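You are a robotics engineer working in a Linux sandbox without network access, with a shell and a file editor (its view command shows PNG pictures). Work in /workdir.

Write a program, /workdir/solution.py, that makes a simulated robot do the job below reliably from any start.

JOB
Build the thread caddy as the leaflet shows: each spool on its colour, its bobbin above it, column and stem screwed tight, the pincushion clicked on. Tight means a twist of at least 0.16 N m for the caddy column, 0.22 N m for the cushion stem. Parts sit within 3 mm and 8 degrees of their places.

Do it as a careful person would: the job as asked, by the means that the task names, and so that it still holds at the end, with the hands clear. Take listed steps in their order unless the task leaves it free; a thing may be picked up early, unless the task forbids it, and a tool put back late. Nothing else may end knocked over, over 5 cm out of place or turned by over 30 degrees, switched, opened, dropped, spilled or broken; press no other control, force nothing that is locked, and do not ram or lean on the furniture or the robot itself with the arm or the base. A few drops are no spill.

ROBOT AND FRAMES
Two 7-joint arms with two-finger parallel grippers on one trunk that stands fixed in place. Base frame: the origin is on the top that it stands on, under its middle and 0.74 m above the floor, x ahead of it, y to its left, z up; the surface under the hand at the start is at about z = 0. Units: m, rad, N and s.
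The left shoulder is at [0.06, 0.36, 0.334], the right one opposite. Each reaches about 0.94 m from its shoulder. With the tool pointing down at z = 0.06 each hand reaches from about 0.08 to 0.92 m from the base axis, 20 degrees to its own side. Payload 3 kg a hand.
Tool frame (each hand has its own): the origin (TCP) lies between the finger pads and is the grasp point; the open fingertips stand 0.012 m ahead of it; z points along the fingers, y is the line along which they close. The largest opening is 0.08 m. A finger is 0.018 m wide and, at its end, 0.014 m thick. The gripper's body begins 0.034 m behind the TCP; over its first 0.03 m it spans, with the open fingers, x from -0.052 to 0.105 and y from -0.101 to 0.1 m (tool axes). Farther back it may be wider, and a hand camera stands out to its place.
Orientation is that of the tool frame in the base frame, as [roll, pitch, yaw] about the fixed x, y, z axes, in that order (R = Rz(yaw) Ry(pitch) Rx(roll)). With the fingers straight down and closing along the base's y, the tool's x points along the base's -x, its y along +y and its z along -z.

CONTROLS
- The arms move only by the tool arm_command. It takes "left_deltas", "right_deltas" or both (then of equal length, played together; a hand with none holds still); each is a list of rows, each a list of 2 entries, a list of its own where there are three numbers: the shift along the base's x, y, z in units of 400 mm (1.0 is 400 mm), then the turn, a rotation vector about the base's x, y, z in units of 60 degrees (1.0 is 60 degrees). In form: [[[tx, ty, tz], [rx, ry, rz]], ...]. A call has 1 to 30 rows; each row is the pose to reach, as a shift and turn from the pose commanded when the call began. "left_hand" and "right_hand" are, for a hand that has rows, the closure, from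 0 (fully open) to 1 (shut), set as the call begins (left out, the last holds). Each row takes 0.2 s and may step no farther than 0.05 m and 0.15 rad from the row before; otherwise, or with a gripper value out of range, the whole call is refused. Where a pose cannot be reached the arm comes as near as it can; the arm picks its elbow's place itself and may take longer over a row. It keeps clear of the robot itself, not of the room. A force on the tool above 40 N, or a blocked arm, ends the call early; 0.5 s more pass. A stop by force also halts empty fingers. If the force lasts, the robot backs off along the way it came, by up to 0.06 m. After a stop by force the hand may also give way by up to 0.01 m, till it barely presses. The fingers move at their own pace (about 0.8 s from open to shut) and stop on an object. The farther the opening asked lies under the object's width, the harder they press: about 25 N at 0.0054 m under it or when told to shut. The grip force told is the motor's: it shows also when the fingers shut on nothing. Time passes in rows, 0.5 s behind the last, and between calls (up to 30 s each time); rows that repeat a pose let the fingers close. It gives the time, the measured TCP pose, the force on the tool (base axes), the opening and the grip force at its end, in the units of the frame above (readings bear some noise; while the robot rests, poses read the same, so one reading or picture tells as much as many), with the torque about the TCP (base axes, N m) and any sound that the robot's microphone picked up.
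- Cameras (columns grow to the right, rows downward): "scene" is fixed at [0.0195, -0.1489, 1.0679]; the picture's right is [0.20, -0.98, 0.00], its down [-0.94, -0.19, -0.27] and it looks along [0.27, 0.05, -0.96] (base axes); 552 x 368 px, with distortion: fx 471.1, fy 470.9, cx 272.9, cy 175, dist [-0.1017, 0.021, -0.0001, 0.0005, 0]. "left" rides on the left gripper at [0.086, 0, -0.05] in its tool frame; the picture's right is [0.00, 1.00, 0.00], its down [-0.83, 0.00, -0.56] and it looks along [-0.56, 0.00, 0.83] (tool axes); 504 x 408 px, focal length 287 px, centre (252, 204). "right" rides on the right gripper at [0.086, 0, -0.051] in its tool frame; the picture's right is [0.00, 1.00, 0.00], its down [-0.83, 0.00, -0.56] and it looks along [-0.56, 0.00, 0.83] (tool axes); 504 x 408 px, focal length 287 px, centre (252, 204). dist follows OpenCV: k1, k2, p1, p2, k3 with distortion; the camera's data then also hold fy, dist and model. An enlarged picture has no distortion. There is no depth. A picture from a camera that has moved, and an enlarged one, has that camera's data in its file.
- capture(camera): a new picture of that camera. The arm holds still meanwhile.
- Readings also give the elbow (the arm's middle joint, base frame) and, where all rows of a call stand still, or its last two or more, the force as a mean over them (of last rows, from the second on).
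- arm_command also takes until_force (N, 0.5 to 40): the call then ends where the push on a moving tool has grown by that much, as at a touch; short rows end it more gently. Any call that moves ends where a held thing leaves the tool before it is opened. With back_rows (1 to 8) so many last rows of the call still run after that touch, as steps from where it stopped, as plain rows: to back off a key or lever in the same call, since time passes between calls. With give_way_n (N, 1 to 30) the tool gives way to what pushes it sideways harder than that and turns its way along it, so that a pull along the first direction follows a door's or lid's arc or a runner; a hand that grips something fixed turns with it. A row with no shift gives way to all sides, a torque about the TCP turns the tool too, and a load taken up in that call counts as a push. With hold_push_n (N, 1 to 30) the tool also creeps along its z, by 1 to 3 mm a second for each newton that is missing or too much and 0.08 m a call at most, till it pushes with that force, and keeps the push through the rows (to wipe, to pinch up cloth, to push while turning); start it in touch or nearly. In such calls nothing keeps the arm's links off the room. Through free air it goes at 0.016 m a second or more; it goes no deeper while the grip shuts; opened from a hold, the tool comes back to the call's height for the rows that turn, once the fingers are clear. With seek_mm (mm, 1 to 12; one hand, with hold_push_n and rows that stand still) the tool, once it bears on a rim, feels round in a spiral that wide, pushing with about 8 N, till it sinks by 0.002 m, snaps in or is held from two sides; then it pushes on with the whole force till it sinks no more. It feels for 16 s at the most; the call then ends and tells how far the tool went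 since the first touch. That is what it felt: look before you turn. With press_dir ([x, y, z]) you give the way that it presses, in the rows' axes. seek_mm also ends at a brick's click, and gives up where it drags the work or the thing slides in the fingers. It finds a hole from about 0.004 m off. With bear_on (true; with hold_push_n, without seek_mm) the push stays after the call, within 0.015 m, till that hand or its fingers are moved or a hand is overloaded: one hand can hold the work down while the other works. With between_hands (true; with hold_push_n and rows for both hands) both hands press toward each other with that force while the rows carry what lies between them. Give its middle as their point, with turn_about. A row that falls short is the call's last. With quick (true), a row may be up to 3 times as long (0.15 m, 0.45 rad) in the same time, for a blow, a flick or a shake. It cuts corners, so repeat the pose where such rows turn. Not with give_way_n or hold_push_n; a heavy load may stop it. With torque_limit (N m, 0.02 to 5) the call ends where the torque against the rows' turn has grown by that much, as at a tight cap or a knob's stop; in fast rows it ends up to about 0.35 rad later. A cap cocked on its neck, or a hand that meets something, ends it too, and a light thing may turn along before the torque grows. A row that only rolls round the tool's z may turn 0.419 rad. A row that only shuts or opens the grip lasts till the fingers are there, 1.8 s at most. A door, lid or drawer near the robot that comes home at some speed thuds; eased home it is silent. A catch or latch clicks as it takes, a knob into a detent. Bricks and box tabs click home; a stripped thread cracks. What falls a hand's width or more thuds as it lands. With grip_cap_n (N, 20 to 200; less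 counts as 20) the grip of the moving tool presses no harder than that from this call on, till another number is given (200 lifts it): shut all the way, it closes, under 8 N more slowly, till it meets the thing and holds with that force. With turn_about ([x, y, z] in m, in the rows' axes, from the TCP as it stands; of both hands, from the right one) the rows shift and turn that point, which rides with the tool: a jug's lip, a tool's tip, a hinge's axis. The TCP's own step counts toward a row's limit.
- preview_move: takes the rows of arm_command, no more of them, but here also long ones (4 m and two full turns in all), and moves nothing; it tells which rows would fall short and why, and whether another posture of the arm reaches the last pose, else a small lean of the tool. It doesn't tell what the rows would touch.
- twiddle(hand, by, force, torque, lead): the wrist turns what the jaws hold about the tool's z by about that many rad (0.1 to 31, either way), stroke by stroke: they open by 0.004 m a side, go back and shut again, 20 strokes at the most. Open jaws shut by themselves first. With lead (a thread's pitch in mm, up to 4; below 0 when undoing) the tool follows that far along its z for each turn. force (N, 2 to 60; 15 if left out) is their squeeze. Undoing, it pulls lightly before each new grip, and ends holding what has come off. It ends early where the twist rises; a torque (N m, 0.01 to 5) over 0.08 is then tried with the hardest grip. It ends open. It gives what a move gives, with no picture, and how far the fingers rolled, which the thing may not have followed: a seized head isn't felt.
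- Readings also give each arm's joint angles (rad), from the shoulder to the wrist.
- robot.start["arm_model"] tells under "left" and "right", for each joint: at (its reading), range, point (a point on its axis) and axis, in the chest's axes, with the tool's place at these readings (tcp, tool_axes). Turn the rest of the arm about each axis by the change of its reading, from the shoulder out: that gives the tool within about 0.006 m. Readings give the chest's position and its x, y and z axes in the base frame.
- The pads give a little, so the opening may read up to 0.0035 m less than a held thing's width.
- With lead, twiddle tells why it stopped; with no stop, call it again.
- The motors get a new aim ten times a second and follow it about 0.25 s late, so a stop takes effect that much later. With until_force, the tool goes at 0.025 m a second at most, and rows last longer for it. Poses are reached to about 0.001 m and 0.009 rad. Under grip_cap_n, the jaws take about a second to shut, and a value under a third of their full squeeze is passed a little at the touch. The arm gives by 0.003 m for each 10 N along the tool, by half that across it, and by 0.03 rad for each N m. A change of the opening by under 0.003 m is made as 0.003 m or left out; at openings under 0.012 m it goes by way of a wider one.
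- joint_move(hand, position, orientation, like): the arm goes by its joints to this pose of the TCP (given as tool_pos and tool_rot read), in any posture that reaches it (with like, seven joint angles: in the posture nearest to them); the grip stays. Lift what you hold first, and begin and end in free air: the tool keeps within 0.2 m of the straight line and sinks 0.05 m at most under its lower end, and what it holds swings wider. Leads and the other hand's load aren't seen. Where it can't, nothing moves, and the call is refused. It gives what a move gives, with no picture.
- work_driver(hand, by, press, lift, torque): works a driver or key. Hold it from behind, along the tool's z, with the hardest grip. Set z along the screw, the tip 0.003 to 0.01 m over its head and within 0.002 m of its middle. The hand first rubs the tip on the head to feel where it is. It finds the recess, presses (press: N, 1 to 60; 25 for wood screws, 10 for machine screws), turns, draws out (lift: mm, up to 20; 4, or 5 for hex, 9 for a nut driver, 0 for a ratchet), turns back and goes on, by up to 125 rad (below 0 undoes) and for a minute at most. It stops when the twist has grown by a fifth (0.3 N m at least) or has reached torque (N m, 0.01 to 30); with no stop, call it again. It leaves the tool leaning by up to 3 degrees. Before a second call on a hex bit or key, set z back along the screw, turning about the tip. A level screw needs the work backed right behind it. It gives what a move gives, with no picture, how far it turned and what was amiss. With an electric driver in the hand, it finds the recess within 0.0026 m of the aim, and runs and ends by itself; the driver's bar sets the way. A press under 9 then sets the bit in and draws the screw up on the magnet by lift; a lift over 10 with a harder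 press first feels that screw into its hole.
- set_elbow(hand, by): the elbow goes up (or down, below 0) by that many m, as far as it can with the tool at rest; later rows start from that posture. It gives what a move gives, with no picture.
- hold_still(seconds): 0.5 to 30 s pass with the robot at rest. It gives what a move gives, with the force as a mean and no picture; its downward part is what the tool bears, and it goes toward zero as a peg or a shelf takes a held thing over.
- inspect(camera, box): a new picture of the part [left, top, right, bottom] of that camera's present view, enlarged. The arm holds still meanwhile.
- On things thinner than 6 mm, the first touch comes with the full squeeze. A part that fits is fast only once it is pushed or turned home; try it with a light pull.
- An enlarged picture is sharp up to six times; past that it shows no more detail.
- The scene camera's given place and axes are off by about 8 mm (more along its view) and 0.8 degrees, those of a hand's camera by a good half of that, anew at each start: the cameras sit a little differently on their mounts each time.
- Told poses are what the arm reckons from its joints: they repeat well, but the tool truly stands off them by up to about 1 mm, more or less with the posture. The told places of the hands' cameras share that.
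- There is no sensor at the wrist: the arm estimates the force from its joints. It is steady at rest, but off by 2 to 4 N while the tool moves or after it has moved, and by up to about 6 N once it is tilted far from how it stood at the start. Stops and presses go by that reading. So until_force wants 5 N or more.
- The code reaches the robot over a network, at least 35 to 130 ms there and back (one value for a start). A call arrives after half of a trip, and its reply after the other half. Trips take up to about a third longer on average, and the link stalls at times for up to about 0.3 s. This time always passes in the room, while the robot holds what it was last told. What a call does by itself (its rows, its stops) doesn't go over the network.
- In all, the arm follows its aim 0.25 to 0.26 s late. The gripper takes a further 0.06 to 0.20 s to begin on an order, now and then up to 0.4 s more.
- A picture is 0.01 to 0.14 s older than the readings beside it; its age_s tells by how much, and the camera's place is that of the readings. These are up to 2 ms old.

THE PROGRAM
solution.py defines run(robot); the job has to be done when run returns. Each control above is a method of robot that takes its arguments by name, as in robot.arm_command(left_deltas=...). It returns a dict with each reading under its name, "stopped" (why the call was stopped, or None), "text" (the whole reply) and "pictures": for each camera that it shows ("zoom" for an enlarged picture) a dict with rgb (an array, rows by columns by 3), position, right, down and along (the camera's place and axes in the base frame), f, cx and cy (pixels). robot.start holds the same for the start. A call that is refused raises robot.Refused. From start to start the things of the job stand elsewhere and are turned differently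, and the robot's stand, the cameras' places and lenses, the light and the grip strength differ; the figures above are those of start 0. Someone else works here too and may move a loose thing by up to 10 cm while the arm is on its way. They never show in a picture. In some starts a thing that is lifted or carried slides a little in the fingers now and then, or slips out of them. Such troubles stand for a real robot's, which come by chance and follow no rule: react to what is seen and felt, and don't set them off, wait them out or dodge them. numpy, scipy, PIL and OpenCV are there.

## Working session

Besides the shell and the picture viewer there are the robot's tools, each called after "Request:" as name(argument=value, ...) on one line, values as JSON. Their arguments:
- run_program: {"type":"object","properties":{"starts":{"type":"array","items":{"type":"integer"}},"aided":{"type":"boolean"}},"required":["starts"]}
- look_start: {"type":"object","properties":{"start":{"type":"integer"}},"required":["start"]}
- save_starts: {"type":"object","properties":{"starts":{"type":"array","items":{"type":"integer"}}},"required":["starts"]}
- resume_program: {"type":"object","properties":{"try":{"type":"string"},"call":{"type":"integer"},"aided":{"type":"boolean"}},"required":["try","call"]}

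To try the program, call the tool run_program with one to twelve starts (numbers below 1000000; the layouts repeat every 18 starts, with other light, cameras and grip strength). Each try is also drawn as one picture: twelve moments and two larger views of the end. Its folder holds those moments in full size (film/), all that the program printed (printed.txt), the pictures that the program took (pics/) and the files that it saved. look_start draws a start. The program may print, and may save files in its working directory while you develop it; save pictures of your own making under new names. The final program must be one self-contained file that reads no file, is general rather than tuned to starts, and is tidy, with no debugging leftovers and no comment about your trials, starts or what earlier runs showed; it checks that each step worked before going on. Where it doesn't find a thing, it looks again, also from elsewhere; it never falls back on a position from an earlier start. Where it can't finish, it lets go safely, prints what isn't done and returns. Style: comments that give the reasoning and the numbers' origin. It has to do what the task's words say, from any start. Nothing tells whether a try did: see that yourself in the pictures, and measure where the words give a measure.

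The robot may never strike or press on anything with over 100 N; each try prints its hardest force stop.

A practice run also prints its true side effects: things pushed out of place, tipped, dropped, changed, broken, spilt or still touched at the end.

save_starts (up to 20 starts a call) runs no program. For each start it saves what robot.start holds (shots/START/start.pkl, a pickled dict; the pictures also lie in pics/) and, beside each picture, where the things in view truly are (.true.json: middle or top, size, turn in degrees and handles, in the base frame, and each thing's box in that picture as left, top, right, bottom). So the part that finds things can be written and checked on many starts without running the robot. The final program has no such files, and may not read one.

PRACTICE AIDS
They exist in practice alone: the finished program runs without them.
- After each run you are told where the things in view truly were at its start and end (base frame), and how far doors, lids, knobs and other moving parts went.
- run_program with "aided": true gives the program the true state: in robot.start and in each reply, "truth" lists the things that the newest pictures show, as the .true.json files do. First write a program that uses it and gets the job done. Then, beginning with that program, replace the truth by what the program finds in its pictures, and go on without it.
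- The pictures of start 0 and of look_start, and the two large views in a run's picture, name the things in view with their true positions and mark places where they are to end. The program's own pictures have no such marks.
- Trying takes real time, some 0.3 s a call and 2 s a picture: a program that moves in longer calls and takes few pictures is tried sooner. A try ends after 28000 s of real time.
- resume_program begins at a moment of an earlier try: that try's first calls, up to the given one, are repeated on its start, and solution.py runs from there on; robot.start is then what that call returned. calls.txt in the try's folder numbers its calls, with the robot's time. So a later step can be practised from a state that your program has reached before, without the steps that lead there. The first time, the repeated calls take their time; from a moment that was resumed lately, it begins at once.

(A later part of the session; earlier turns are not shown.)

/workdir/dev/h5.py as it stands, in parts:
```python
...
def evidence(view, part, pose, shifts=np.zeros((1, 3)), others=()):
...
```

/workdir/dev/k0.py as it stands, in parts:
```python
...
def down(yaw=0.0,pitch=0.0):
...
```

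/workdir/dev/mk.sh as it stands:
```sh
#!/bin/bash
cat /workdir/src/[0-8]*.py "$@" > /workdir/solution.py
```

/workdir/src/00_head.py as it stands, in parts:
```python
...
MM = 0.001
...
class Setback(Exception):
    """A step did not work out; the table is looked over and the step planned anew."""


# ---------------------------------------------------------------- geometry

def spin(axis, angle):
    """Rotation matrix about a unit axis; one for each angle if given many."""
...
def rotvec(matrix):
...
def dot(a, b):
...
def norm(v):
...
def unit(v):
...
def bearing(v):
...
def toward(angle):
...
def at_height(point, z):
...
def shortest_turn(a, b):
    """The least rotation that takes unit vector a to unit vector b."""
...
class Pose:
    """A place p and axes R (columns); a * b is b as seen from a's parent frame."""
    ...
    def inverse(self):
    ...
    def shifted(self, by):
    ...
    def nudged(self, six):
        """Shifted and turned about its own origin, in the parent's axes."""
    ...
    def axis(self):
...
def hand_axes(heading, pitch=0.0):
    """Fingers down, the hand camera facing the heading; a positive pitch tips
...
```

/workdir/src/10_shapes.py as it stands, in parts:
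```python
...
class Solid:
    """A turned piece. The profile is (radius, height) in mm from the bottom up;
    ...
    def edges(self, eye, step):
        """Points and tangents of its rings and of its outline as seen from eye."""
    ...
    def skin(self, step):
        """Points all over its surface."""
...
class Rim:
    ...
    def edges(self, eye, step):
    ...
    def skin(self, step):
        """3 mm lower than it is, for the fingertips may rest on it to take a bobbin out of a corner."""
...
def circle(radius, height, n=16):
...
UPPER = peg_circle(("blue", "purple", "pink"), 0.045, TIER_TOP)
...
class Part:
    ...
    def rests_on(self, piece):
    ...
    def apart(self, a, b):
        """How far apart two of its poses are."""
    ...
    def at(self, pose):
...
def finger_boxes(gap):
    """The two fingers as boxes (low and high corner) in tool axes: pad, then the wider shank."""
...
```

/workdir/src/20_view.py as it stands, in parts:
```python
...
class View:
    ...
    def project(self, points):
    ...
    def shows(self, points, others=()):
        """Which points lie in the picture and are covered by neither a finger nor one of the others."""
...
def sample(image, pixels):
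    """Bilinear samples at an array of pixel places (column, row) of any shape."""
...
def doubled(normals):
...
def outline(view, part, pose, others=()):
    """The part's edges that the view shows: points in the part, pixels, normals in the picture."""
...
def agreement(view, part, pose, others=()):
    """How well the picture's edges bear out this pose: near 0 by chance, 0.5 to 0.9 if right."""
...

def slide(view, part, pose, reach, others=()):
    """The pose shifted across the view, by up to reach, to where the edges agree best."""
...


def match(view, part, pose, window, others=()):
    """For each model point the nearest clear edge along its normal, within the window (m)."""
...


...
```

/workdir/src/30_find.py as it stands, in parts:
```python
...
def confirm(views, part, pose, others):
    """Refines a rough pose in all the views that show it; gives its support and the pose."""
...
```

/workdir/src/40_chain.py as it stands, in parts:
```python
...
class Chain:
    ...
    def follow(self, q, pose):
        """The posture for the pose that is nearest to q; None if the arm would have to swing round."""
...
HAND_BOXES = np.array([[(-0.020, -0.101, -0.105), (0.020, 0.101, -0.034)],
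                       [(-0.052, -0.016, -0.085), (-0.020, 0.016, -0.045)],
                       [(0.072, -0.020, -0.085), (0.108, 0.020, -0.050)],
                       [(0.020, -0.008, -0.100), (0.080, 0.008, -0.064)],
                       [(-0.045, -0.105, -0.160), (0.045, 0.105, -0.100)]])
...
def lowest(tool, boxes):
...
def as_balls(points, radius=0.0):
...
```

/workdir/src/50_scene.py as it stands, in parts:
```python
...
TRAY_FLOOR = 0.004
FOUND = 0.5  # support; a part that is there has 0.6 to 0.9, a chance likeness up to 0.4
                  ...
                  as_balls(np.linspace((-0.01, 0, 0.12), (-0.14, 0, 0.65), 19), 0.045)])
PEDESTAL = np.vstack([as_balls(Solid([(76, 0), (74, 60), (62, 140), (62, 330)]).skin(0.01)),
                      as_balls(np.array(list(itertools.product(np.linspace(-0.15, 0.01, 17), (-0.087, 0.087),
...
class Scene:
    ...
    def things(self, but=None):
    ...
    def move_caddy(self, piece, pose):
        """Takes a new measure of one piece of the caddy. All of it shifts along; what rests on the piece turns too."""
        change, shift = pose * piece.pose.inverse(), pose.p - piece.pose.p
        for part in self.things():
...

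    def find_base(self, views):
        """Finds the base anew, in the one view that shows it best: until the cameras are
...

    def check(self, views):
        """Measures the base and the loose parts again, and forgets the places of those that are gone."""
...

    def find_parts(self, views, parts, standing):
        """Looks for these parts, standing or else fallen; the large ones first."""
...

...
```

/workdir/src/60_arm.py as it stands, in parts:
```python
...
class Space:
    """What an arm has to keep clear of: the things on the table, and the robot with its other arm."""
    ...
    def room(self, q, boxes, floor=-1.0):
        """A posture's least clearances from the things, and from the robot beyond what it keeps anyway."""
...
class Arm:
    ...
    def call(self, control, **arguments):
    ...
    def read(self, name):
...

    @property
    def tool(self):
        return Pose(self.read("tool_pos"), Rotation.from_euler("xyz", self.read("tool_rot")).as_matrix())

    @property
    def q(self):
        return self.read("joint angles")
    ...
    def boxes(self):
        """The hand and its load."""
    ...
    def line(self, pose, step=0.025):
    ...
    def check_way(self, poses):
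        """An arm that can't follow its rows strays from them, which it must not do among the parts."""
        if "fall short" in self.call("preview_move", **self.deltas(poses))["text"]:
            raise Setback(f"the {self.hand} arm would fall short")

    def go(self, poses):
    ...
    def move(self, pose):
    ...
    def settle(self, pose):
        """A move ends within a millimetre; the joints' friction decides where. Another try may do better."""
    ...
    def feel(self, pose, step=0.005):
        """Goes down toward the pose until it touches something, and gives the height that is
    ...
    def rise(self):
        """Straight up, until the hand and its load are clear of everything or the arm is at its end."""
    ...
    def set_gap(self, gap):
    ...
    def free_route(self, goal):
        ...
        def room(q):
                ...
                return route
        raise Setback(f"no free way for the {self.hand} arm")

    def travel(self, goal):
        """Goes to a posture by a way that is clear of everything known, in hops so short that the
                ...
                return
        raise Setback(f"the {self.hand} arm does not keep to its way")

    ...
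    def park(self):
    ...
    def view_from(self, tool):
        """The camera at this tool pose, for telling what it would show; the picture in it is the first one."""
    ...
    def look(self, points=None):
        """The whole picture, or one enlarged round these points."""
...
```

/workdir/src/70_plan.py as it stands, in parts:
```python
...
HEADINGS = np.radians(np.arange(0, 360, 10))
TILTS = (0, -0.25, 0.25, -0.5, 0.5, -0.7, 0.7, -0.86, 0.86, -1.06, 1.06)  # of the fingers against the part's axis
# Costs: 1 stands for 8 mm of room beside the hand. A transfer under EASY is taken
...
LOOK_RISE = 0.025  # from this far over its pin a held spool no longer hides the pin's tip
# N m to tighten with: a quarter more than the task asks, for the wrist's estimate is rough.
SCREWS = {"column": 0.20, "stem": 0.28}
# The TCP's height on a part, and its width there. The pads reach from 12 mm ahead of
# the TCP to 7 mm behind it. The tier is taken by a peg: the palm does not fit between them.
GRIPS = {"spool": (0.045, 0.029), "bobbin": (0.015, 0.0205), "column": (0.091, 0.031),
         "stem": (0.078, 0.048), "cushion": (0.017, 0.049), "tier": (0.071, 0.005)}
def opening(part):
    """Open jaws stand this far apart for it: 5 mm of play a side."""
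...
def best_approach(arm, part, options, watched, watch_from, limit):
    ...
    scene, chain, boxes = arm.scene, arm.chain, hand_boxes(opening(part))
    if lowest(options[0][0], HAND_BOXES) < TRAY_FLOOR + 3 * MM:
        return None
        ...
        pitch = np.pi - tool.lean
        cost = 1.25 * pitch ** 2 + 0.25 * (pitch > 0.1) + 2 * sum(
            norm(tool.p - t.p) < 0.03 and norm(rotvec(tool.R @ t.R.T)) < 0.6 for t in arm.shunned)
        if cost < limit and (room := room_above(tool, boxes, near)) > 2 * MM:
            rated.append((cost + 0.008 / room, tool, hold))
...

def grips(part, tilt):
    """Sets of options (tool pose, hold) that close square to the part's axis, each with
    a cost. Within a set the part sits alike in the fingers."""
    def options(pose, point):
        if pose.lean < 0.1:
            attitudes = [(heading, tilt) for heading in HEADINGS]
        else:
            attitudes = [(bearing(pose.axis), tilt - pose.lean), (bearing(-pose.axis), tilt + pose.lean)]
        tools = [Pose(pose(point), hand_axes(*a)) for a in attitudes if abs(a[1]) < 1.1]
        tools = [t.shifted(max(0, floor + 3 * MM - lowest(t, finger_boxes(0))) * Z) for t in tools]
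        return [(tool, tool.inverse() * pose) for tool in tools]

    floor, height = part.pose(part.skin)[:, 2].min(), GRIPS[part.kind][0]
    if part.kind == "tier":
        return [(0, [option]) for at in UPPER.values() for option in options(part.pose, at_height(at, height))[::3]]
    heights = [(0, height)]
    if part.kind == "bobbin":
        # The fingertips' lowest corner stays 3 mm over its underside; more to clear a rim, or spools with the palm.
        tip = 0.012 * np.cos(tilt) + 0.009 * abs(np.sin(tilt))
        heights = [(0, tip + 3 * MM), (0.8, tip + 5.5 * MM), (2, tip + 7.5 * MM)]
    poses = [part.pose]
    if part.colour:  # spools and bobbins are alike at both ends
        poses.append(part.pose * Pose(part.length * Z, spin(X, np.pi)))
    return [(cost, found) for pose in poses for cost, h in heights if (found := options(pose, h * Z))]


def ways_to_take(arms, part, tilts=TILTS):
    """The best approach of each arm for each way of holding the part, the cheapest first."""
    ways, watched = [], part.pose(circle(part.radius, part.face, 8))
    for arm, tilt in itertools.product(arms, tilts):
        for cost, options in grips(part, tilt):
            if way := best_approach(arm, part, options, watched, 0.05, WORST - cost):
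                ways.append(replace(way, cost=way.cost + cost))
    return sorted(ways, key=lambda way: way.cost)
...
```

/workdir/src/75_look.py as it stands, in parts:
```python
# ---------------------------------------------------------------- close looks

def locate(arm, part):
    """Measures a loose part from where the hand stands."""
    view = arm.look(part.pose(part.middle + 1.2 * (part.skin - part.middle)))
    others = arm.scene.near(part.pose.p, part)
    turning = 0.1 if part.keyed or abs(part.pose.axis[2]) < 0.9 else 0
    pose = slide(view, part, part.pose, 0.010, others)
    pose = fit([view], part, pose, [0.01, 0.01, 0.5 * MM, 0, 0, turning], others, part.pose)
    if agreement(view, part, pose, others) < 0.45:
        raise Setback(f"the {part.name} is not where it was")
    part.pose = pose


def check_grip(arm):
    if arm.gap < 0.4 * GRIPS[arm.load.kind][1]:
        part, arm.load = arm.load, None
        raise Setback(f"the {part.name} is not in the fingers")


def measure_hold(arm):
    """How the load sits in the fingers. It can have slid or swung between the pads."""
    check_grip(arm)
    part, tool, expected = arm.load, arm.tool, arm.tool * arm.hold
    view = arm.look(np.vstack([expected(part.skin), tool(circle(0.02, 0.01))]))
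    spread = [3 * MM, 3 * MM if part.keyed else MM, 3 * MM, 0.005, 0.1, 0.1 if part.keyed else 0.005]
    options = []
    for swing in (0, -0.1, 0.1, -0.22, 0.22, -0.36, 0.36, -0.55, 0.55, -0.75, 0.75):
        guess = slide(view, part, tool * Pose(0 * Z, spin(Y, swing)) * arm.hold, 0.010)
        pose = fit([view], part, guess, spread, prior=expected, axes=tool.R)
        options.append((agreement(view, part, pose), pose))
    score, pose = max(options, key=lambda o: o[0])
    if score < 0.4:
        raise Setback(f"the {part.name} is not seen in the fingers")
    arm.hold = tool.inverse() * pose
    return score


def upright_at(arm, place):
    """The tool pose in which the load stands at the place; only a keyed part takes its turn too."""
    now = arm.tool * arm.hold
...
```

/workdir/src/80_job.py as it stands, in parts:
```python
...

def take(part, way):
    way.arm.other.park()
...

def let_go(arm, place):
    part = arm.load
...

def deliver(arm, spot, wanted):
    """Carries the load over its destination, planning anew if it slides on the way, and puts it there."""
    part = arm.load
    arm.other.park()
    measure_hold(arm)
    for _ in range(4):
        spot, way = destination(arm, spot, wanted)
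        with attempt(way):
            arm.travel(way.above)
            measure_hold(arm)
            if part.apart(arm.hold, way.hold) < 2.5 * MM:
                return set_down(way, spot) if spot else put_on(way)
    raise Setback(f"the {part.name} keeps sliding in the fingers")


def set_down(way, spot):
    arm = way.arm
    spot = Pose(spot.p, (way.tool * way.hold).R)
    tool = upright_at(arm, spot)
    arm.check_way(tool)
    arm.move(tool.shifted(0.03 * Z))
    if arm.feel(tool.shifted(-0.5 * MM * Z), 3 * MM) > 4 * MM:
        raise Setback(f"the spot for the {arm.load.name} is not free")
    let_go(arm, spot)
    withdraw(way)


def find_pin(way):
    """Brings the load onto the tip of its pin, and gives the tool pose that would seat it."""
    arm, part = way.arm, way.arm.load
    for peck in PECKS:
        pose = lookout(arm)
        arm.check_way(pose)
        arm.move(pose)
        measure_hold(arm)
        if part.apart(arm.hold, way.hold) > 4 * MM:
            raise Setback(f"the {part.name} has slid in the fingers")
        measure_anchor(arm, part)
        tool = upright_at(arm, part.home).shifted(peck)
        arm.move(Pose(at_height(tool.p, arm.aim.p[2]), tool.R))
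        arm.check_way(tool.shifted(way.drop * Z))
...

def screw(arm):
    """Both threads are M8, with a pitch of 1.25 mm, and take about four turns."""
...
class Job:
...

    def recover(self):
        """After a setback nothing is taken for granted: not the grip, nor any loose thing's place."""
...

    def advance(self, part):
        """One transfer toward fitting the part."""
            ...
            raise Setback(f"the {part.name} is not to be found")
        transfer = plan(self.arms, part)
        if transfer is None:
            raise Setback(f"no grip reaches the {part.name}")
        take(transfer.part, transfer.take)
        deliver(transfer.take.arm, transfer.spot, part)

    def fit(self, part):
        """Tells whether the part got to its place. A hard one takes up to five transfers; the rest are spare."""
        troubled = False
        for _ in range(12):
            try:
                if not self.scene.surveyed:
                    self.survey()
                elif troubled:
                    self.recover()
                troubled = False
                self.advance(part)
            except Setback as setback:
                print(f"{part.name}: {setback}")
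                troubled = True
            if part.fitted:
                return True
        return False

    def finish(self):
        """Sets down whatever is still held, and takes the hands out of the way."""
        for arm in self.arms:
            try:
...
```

```bash
cd /workdir && cp -r src tmp/src_run15 && python3 - <<'E'
def edit(p,pairs):
    p='/workdir/src/'+p; s=open(p).read()
    for a,b in pairs:
        if isinstance(a,tuple):
            i=s.index(a[0]); j=s.index(a[1],i) if a[1] else len(s); s=s[:i]+b+s[j:]
        else:
            assert s.count(a)==1,(p,a,s.count(a)); s=s.replace(a,b)
    open(p,'w').write(s)
open('/workdir/dev/ed.py','w').write('''def edit(p,pairs):
    p='/workdir/src/'+p; s=open(p).read()
    for a,b in pairs:
        if isinstance(a,tuple):
            i=s.index(a[0]); j=s.index(a[1],i) if a[1] else len(s); s=s[:i]+b+s[j:]
        else:
            assert s.count(a)==1,(p,a,s.count(a)); s=s.replace(a,b)
    open(p,'w').write(s)
''')
edit('00_head.py',[('''the step planned anew."""
''','''the step planned anew."""


class Detour(Setback):
    """A setback that disturbed nothing, so that planning anew is enough."""
''')])
edit('20_view.py',[(('def slide(','def match('),'''def evidence(view, part, pose, shifts, others):
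    """For each shift of the pose, the agreement above chance summed along the outline.
    Unlike the mean, it does not favour a pose that hides its faint edges."""
    points, pixels, normals = outline(view, part, pose, others)
    once = np.unique(np.round(pixels / 4), axis=0, return_index=True)[1]
    pixels = view.project(pose(points[once]) + shifts[:, None])
    return (dot(sample(view.field, pixels), doubled(normals[once])) - 0.2).sum(1)


''')])
open('/workdir/src/20_view.py','a').write('''def measure(view, part, expected, guesses, shifts, spread, others=(), axes=np.eye(3)):
    """The pose that the picture bears out best. Edges lie so close together that a fit can
    lock on the wrong ones, so it starts from the likeliest of all guesses and shifts."""
    rated = []
    for guess in guesses:
        merits = evidence(view, part, guess, shifts, others)
        rated.append((merits.max(), guess.shifted(shifts[merits.argmax()])))
    starts = [expected, *(pose for _, pose in sorted(rated, key=lambda r: -r[0])[:4])]
    poses = [fit([view], part, start, spread, others, expected, axes, 0.8 * MM) for start in starts]
    merits = [evidence(view, part, pose, np.zeros((1, 3)), others)[0] for pose in poses]
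    merits[0] *= 1.04  # in a close call, nothing has moved
    return poses[np.argmax(merits)]


def lattice(reach, *steps):
    """All shifts that are whole numbers of these step vectors, each out to the reach."""
    counts = [np.arange(-(n := int(reach / norm(step))), n + 1) for step in steps]
    return np.stack(np.meshgrid(*counts), -1).reshape(-1, len(steps)) @ np.array(steps)


'''.replace("    counts = [np.arange(-(n := int(reach / norm(step))), n + 1) for step in steps]\n","    counts = [np.arange(-(reach // norm(step)), reach // norm(step) + 1) for step in steps]\n"))
edit('50_scene.py',[
(('        change, shift = pose * piece','    def find_base'),'''        old = piece.pose
        turned = spin(Z, bearing(pose.R[:, 0]) - bearing(old.R[:, 0]))
        for part in self.things():
            if part.fitted:
                R = turned if part.rests_on(piece) else np.eye(3)
                part.pose = Pose(pose.p + R @ (part.pose.p - old.p), R @ part.pose.R)

'''),
("PEDESTAL = np.vstack([as_balls(Solid([(76, 0), (74, 60), (62, 140), (62, 330)]).skin(0.01)),",
 "PEDESTAL = np.vstack([as_balls(Solid([(78, 0), (78, 140), (62, 165), (62, 330)], at=(0.004, 0, 0)).skin(0.01)),"),
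(('    def check(self, views):','    def find_parts'),'''    def check(self, views, wanted):
        """Measures the base and the loose parts again, and forgets the places of those that are gone."""
        score, pose = confirm(views, self.base, self.base.pose, self.things(self.base))
        if score > FOUND:
            self.move_caddy(self.base, Pose(at_height(pose.p, 0), pose.R))
        else:
            self.find_base(views)
        for part in self.things():
            if not part.fitted:
                score, pose = confirm(views, part, part.pose, self.things(part))
                part.pose = Pose(at_height(pose.p, part.pose.p[2]), pose.R) if score > FOUND else None
        if wanted and (wanted.pose is None or wanted.on_pin):
            # It may have left the fingers over its pin and slid down.
            score, pose = confirm(views, wanted, wanted.home, self.things(wanted))
            wanted.pose = pose if score > FOUND else wanted.pose

'''),
])
edit('10_shapes.py',[('''    @property
    def keyed(self):''','''    @property
    def on_pin(self):
        return self.pose is not None and self.apart(self.pose, self.home) < 7 * MM

    @property
    def keyed(self):''')])
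edit('60_arm.py',[
('raise Setback(f"the {self.hand} arm would fall short")','raise Detour(f"the {self.hand} arm would fall short")'),
('raise Setback(f"no free way for','raise Detour(f"no free way for'),
('raise Setback(f"the {self.hand} arm does not keep','raise Detour(f"the {self.hand} arm does not keep'),
])
edit('70_plan.py',[
("TILTS = (0, -0.25, 0.25, -0.5, 0.5, -0.7, 0.7, -0.86, 0.86, -1.06, 1.06)","TILTS = (0, -0.25, 0.25, -0.5, 0.5, -0.7, 0.7, -0.92, 0.92, -1.06, 1.06)"),
("    if lowest(options[0][0], HAND_BOXES) < TRAY_FLOOR + 3 * MM:","    if lowest(options[0][0], HAND_BOXES) < scene.floor(watched.mean(0)) + 3 * MM:"),
(("        cost = 1.25 * pitch ** 2","        if cost < limit and (room"),'''        cost = 1.25 * pitch ** 2 + 0.25 * (pitch > 0.1) + sum(
            max(0, 2 - 4 * norm(rotvec(tool.R @ t.R.T))) for t in arm.shunned if norm(tool.p - t.p) < 0.03)
'''),
(("def grips(part, tilt):","def ways_to_take"),'''def grips(part, tilt):
    """Sets of options (tool pose, hold) that close square to the part's axis, each with
    a cost. Within a set the part sits alike in the fingers."""
    def options(pose, point, back=0.0):
        if pose.lean < 0.1:
            attitudes = [(heading, tilt) for heading in HEADINGS]
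        else:
            attitudes = [(bearing(pose.axis), tilt - pose.lean), (bearing(-pose.axis), tilt + pose.lean)]
        tools = [Pose(pose(point) - back * np.sign(pitch) * toward(heading), hand_axes(heading, pitch))
                 for heading, pitch in attitudes if abs(pitch) < 1.1]
        tools = [t.shifted(max(0, floor + 3 * MM - lowest(t, finger_boxes(0))) * Z) for t in tools]
        return [(tool, tool.inverse() * pose) for tool in tools]

    floor, height = part.pose(part.skin)[:, 2].min(), GRIPS[part.kind][0]
    if part.kind == "tier":
        return [(0, [option]) for at in UPPER.values() for option in options(part.pose, at_height(at, height))[::3]]
    places = [(0, height, 0)]  # cost, the TCP's height on the part, and how far short of its axis
    if part.kind == "bobbin" and abs(part.pose.axis[2]) > 0.9:
        # The pads' lowest corner comes to its axis, 3 mm over its underside; higher to clear
        # a rim, or spools with the palm; shorter to keep the hand off a pedestal.
        c, s = np.cos(tilt), abs(np.sin(tilt))
        below, ahead = 0.012 * c + 0.009 * s, max(0, 0.012 * s - 0.009 * c)
        places = [(cost, below + up * MM, ahead) for cost, up in ((0, 3), (0.8, 5.5), (2, 7.5))]
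        places += [(0.5, below + 3 * MM, ahead + 2.5 * MM)] * bool(ahead)
    elif part.kind == "bobbin":
        places = [(0, part.length, 0)]
    poses = [part.pose]
    if part.colour:  # spools and bobbins are alike at both ends
        poses.append(part.pose * Pose(part.length * Z, spin(X, np.pi)))
    return [(cost, found) for pose in poses for cost, h, back in places if (found := options(pose, h * Z, back))]


'''),
])
open('/workdir/src/75_look.py','w').write('''# ---------------------------------------------------------------- close looks

FINE = 0.4 * MM  # half the width of an edge in an enlarged picture


def measure_level(view, part, expected, reach, spread, others):
    """Where a part is that can only have slid on its support, and turned by a few degrees."""
    turning = part.keyed or abs(expected.axis[2]) < 0.9
    angles = np.arange(-0.12, 0.13, 0.015) if turning else [0]
    guesses = [expected.nudged(np.r_[0, 0, 0, 0, 0, angle]) for angle in angles]
    return measure(view, part, expected, guesses, lattice(reach, FINE * X, FINE * Y),
                   [reach, reach, spread, 0, 0, 0.1 * turning], others)


def locate(arm, part, reach):
    """Measures a loose part from where the hand stands."""
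    view = arm.look(part.pose(part.middle + 1.2 * (part.skin - part.middle)))
    others = arm.scene.near(part.pose.p, part)
    pose = measure_level(view, part, part.pose, reach, 0.5 * MM, others)
    if agreement(view, part, pose, others) < 0.45:
        raise Setback(f"the {part.name} is not where it was")
    part.pose = pose


def check_grip(arm):
    if arm.load and arm.gap < 0.4 * GRIPS[arm.load.kind][1]:
        part, arm.load = arm.load, None
        raise Setback(f"the {part.name} is not in the fingers")


def measure_hold(arm):
    """How the load sits in the fingers. It can only have slid or swung in the pads' plane;
    a wide search follows if a narrow one leaves doubt."""
    check_grip(arm)
    part, tool, expected = arm.load, arm.tool, arm.tool * arm.hold
    view = arm.look(np.vstack([expected(part.skin), tool(circle(0.02, 0.01))]))
    spread = [3 * MM, 3 * MM if part.keyed else MM, 3 * MM, 0.005, 0.1, 0.1 if part.keyed else 0.005]
    closing, sight = tool.R[:, 1], unit(expected(part.middle) - view.eye)
    sideways = (fit([view], part, expected, spread, axes=tool.R).p - expected.p) @ closing * closing
    for reach, swing in ((0.005, 0.2), (0.014, 0.8)):
        guesses = [tool * Pose(0 * Z, spin(Y, angle)) * arm.hold for angle in np.arange(-swing, swing, 0.02)]
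        shifts = sideways + lattice(reach, FINE * np.cross(sight, closing), 1.5 * MM * sight)
        pose = measure(view, part, expected, guesses, shifts, spread, axes=tool.R)
        if (score := agreement(view, part, pose)) > 0.7:
            break
    if score < 0.45:
        raise Setback(f"the {part.name} is not seen in the fingers")
    arm.hold = tool.inverse() * pose


def upright_at(arm, place):
    """The tool pose in which the load stands at the place; only a keyed part takes its turn too."""
    now = arm.tool * arm.hold
    return Pose(place.p, place.R if arm.load.keyed else shortest_turn(now.axis, Z) @ now.R) * arm.hold.inverse()


def lookout(arm, start, points, others):
    """The free tool pose nearest to start from which neither the others nor the load hide the points."""
    space = Space(arm)
    shifts = [r * toward(a) + h * Z for r in np.arange(0, 0.11, 0.02) for a in HEADINGS[::3] for h in (0, 0.025, 0.05)]
    for pose in (start.shifted(shift) for shift in sorted(shifts, key=norm)):
        load = [arm.load.at(pose * arm.hold)] if arm.load else []
        if arm.view_from(pose).shows(points, others + load).all():
            q = arm.chain.follow(arm.q, pose)
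            if q is not None and np.all(space.room(q, arm.boxes()) > (6 * MM, 0)):
                return pose
    return start


def measure_anchor(arm, part):
    """Measures the piece of the caddy that the part goes on, round the part's pin."""
    scene, anchor = arm.scene, part.anchor
    view = arm.look(part.home(np.vstack([circle(0.035, h) for h in (part.pin - 0.04, part.pin + 0.005)])))
    others = scene.near(anchor.pose.p, anchor) + arm.carried
    # Its true height is known, but the arm's reckoning of it may be off by some 0.7 mm.
    pose = measure_level(view, anchor, anchor.pose.shifted(-scene.base.pose.p[2] * Z), 5 * MM, 0.7 * MM, others)
    if agreement(view, anchor, pose, others) < 0.45:
        raise Setback(f"the {anchor.name} is not where it was")
    scene.move_caddy(anchor, pose)


def check_seat(arm, part):
    """Looks whether the part has come to sit on its place; if so, it counts as fitted."""
    home, others = part.home, arm.scene.near(part.home.p, part)
    arm.move(lookout(arm, arm.aim, home(circle(min(part.radius, 0.01), part.length, 8)), others))
    view = arm.look(home(part.middle + 1.4 * (part.skin - part.middle)))
    shifts = lattice(1.3 * MM, FINE * X, FINE * Y)[:, None] + lattice(6 * MM, FINE * Z)
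    part.pose = measure(view, part, home, [home], shifts.reshape(-1, 3),
                        [0.6 * MM, 0.6 * MM, 5 * MM, 0, 0, 0.1 * part.keyed], others)
    if agreement(view, part, part.pose, others) < 0.45 or norm(part.pose.p - home.p) > 2.5 * MM:
        raise Setback(f"the {part.name} does not sit on its place")
    part.pose, part.fitted = Pose(home.p, part.pose.R), True


''')
edit('80_job.py',[
(('def take(part, way):','def let_go'),'''def grip(part, way):
    arm = way.arm
    arm.other.park()
    part.pose = planned = way.tool * way.hold
    arm.set_gap(opening(part))
    with attempt(way):
        arm.travel(way.above)
    locate(arm, part, 0.010)
    if part.apart(part.pose, planned) > 6 * MM:
        raise Setback(f"the {part.name} has been moved")
    with attempt(way):
        arm.check_way(arm.line(part.pose * way.hold.inverse()))
    # A second look from just above it is sharper, and shows whether it is still there.
    near = (part.pose(part.skin)[:, 2].max() + 0.025 - way.tool.p[2]) * Z
    arm.move((part.pose * way.hold.inverse()).shifted(near))
    locate(arm, part, 0.003)
    tool = part.pose * way.hold.inverse()
    with attempt(way):
        arm.settle(tool.shifted(near - 0.008 * Z))
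        if arm.feel(tool) > 2.5 * MM:
            raise Setback(f"the fingers met something beside the {part.name}")
        arm.set_gap(0)
        arm.load, arm.hold, part.pose = part, arm.tool.inverse() * part.pose, None
        check_grip(arm)


'''),
(('def deliver(','def screw('),'''def deliver(arm, spot, wanted):
    """Carries the load over its destination and puts it there, planning anew whenever it has slid."""
    part = arm.load
    arm.other.park()
    measure_hold(arm)
    for _ in range(6):
        spot, way = destination(arm, spot, wanted)
        with attempt(way):
            arm.travel(way.above)
        measure_hold(arm)
        if as_planned(way) and (set_down(way, spot) if spot else put_on(way)):
            return withdraw(way)
    raise Setback(f"the {part.name} keeps sliding in the fingers")


def as_planned(way):
    return way.arm.load.apart(way.arm.hold, way.hold) < 3 * MM


def set_down(way, spot):
    arm = way.arm
    spot = Pose(spot.p, (way.tool * way.hold).R)
    tool = upright_at(arm, spot)
    with attempt(way):
        arm.check_way(arm.line(tool))
    arm.move(tool.shifted(0.03 * Z))
    if arm.feel(tool.shifted(-0.5 * MM * Z), 3 * MM) > 4 * MM:
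        raise Setback(f"the spot for the {arm.load.name} is not free")
    let_go(arm, spot)
    return True


def put_on(way):
    """Brings the load onto the tip of its pin and then home. Tells False if it slid before that."""
    arm, part = way.arm, way.arm.load
    # On the tip it stops with 4.6 mm or more left to go. Past it, a part goes all
    # the way, but one with a thread or a catch only until 3 mm are left.
    missed = 3.9 * MM if part.kind in FASTENED else 2.2 * MM
    for peck in PECKS:
        over = upright_at(arm, part.home).shifted((part.pin + LOOK_RISE) * Z)
        pose = lookout(arm, over, part.home(circle(5 * MM, part.pin, 8)), arm.scene.near(part.home.p, part.anchor))
        with attempt(way):
            arm.check_way(arm.line(pose))
        arm.move(pose)
        measure_hold(arm)
        if not as_planned(way):
            return False
        measure_anchor(arm, part)
        tool = upright_at(arm, part.home).shifted(peck)
        if norm((tool.p - arm.aim.p)[:2]) > 5 * MM:
            arm.move(Pose(at_height(tool.p, arm.aim.p[2]), tool.R))
        with attempt(way):
            arm.check_way(arm.line(tool.shifted(way.drop * Z)))
        arm.settle(tool.shifted((part.pin + 3 * MM) * Z))
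        if arm.feel(tool.shifted((part.pin - 6 * MM) * Z), 1.5 * MM) < missed:
            seat(arm, tool.shifted(way.drop * Z))
            return True
        arm.move(tool.shifted((part.pin + LOOK_RISE) * Z))
    arm.shunned.append(way.tool)
    raise Setback(f"the {part.name} does not find its pin")


def seat(arm, tool):
    """Takes a load that is on its pin the rest of the way, toward this tool pose, and lets it go."""
    part = arm.load
    if part.kind in SCREWS:
        screw(arm)
    elif part.kind in FASTENED:
        click(arm)
    else:
        arm.feel(tool)  # should it bind on the way, it slides the rest once it is let go
    let_go(arm, part.home)
    arm.move(arm.aim.shifted(max(0.04, part.pin) * Z))
    check_seat(arm, part)


'''),
('''        take(transfer.part, transfer.take)
        deliver(transfer.take.arm, transfer.spot, part)
''','''        grip(transfer.part, transfer.take)
        withdraw(transfer.take)
        deliver(transfer.take.arm, transfer.spot, part)

    def complete(self, part):
        """Finishes a part that was left on its pin. It isn't lifted, for it may have taken hold."""
        if part.kind not in FASTENED and part.apart(part.pose, part.home) < 2.5 * MM:
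            part.pose, part.fitted = Pose(part.home.p, part.pose.R), True
            return
        ways = ways_to_take(self.arms, part, TILTS[:1] if part.kind in SCREWS else TILTS)
        if not ways:
            raise Setback(f"no grip reaches the {part.name}")
        arm = ways[0].arm
        grip(part, ways[0])
        seat(arm, arm.aim.shifted((part.home.p - (arm.tool * arm.hold).p)[2] * Z))
        withdraw(ways[0])
'''),
('''        transfer = plan(self.arms, part)
''','''        if part.on_pin:
            return self.complete(part)
        transfer = plan(self.arms, part)
'''),
(('    def recover(self):','    def advance'),'''    def recover(self, wanted):
        """After a setback nothing is taken for granted: not the grip, nor any loose thing's place."""
        for arm in self.arms:
            arm.call("hold_still", seconds=1.0)
            if arm.load and arm.gap < 0.4 * GRIPS[arm.load.kind][1]:
                arm.load = None
            arm.rise()
        views = sum((self.overview(arm) for arm in self.arms), [])
        self.scene.check(views, None if self.holder else wanted)
        self.search(views)

'''),
(('    def fit(self, part):','    def finish'),'''    def fit(self, part):
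        """Tells whether the part got to its place. A hard one takes up to five transfers; the
        rest are spare, unless it keeps ending in the same way."""
        troubled, reasons = False, []
        for _ in range(14):
            try:
                if not self.scene.surveyed:
                    self.survey()
                elif troubled:
                    self.recover(part)
                troubled = False
                self.advance(part)
            except Setback as setback:
                print(f"{part.name}: {setback}")
                troubled = troubled or not isinstance(setback, Detour)
                reasons.append(str(setback))
            if part.fitted or reasons[-5:] == reasons[-1:] * 5 != []:
                break
        return part.fitted

'''),
])
edit('70_plan.py',[('''SCREWS = {"column": 0.20, "stem": 0.28}
''','''SCREWS = {"column": 0.20, "stem": 0.28}
FASTENED = (*SCREWS, "cushion")
''')])
E
tail -c 300 src/20_view.py; grep -n "slide(" src/*.py; sed -n 1,22p src/80_job.py
```

```text
def lattice(reach, *steps):
    """All shifts that are whole numbers of these step vectors, each out to the reach."""
    counts = [np.arange(-(reach // norm(step)), reach // norm(step) + 1) for step in steps]
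    return np.stack(np.meshgrid(*counts), -1).reshape(-1, len(steps)) @ np.array(steps)


# ---------------------------------------------------------------- handling

# Where a part misses its pin, it is tried this far to each side: bore and chamfer forgive 1.7 mm.
PECKS = [0 * Z, 0 * Z, *(1.5 * MM * toward(a) for a in np.radians([0, 180, 90, 270]))]


@contextmanager
def attempt(way):
    """An approach that ends in a setback is shunned from then on."""
    way.arm.shunned.append(way.tool)
    yield way.arm
    way.arm.shunned.pop()


def withdraw(way):
    arm = way.arm
    arm.move(Pose(at_height(arm.aim.p, max(arm.aim.p[2], arm.chain.pose(way.above).p[2])), arm.aim.R))


def grip(part, way):
    arm = way.arm
    arm.other.park()
```

```bash
cd /workdir && wc -l src/* dev/*
```

```text
   135 src/00_head.py
   197 src/10_shapes.py
   177 src/20_view.py
   151 src/30_find.py
   130 src/40_chain.py
   133 src/50_scene.py
   239 src/60_arm.py
   257 src/70_plan.py
    94 src/75_look.py
   307 src/80_job.py
     3 dev/a1.py
    15 dev/a2.py
     9 dev/a3.py
     8 dev/a4.py
    52 dev/dims.py
     9 dev/e1.py
    31 dev/e10.py
    19 dev/e2.py
    16 dev/e3.py
    29 dev/e4.py
    22 dev/e5.py
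    26 dev/e6.py
    26 dev/e7.py
    28 dev/e8.py
    34 dev/e9.py
     8 dev/ed.py
    20 dev/h0.py
    32 dev/h1.py
    10 dev/h2.py
    31 dev/h3.py
    14 dev/h4.py
    25 dev/h5.py
    62 dev/k0.py
    31 dev/meas.py
    36 dev/meas2.py
    22 dev/meas3.py
     2 dev/mk.sh
    16 dev/o2.py
    20 dev/orc.py
    14 dev/pf.py
    31 dev/prof.py
     4 dev/s1.py
    13 dev/s10.py
    13 dev/s10b.py
    11 dev/s11.py
    41 dev/s12.py
     4 dev/s13.py
    27 dev/s14.py
    14 dev/s15.py
    17 dev/s16.py
    12 dev/s17.py
     9 dev/s18.py
     7 dev/s2.py
    10 dev/s3.py
    36 dev/s4.py
    27 dev/s5.py
    32 dev/s6.py
    14 dev/s7.py
    16 dev/s8.py
    32 dev/s9.py
    18 dev/show.py
    15 dev/t.py
    14 dev/t1.py
    75 dev/trace.py
    18 dev/v.py
    98 dev/xlib.py
  3098 total
```

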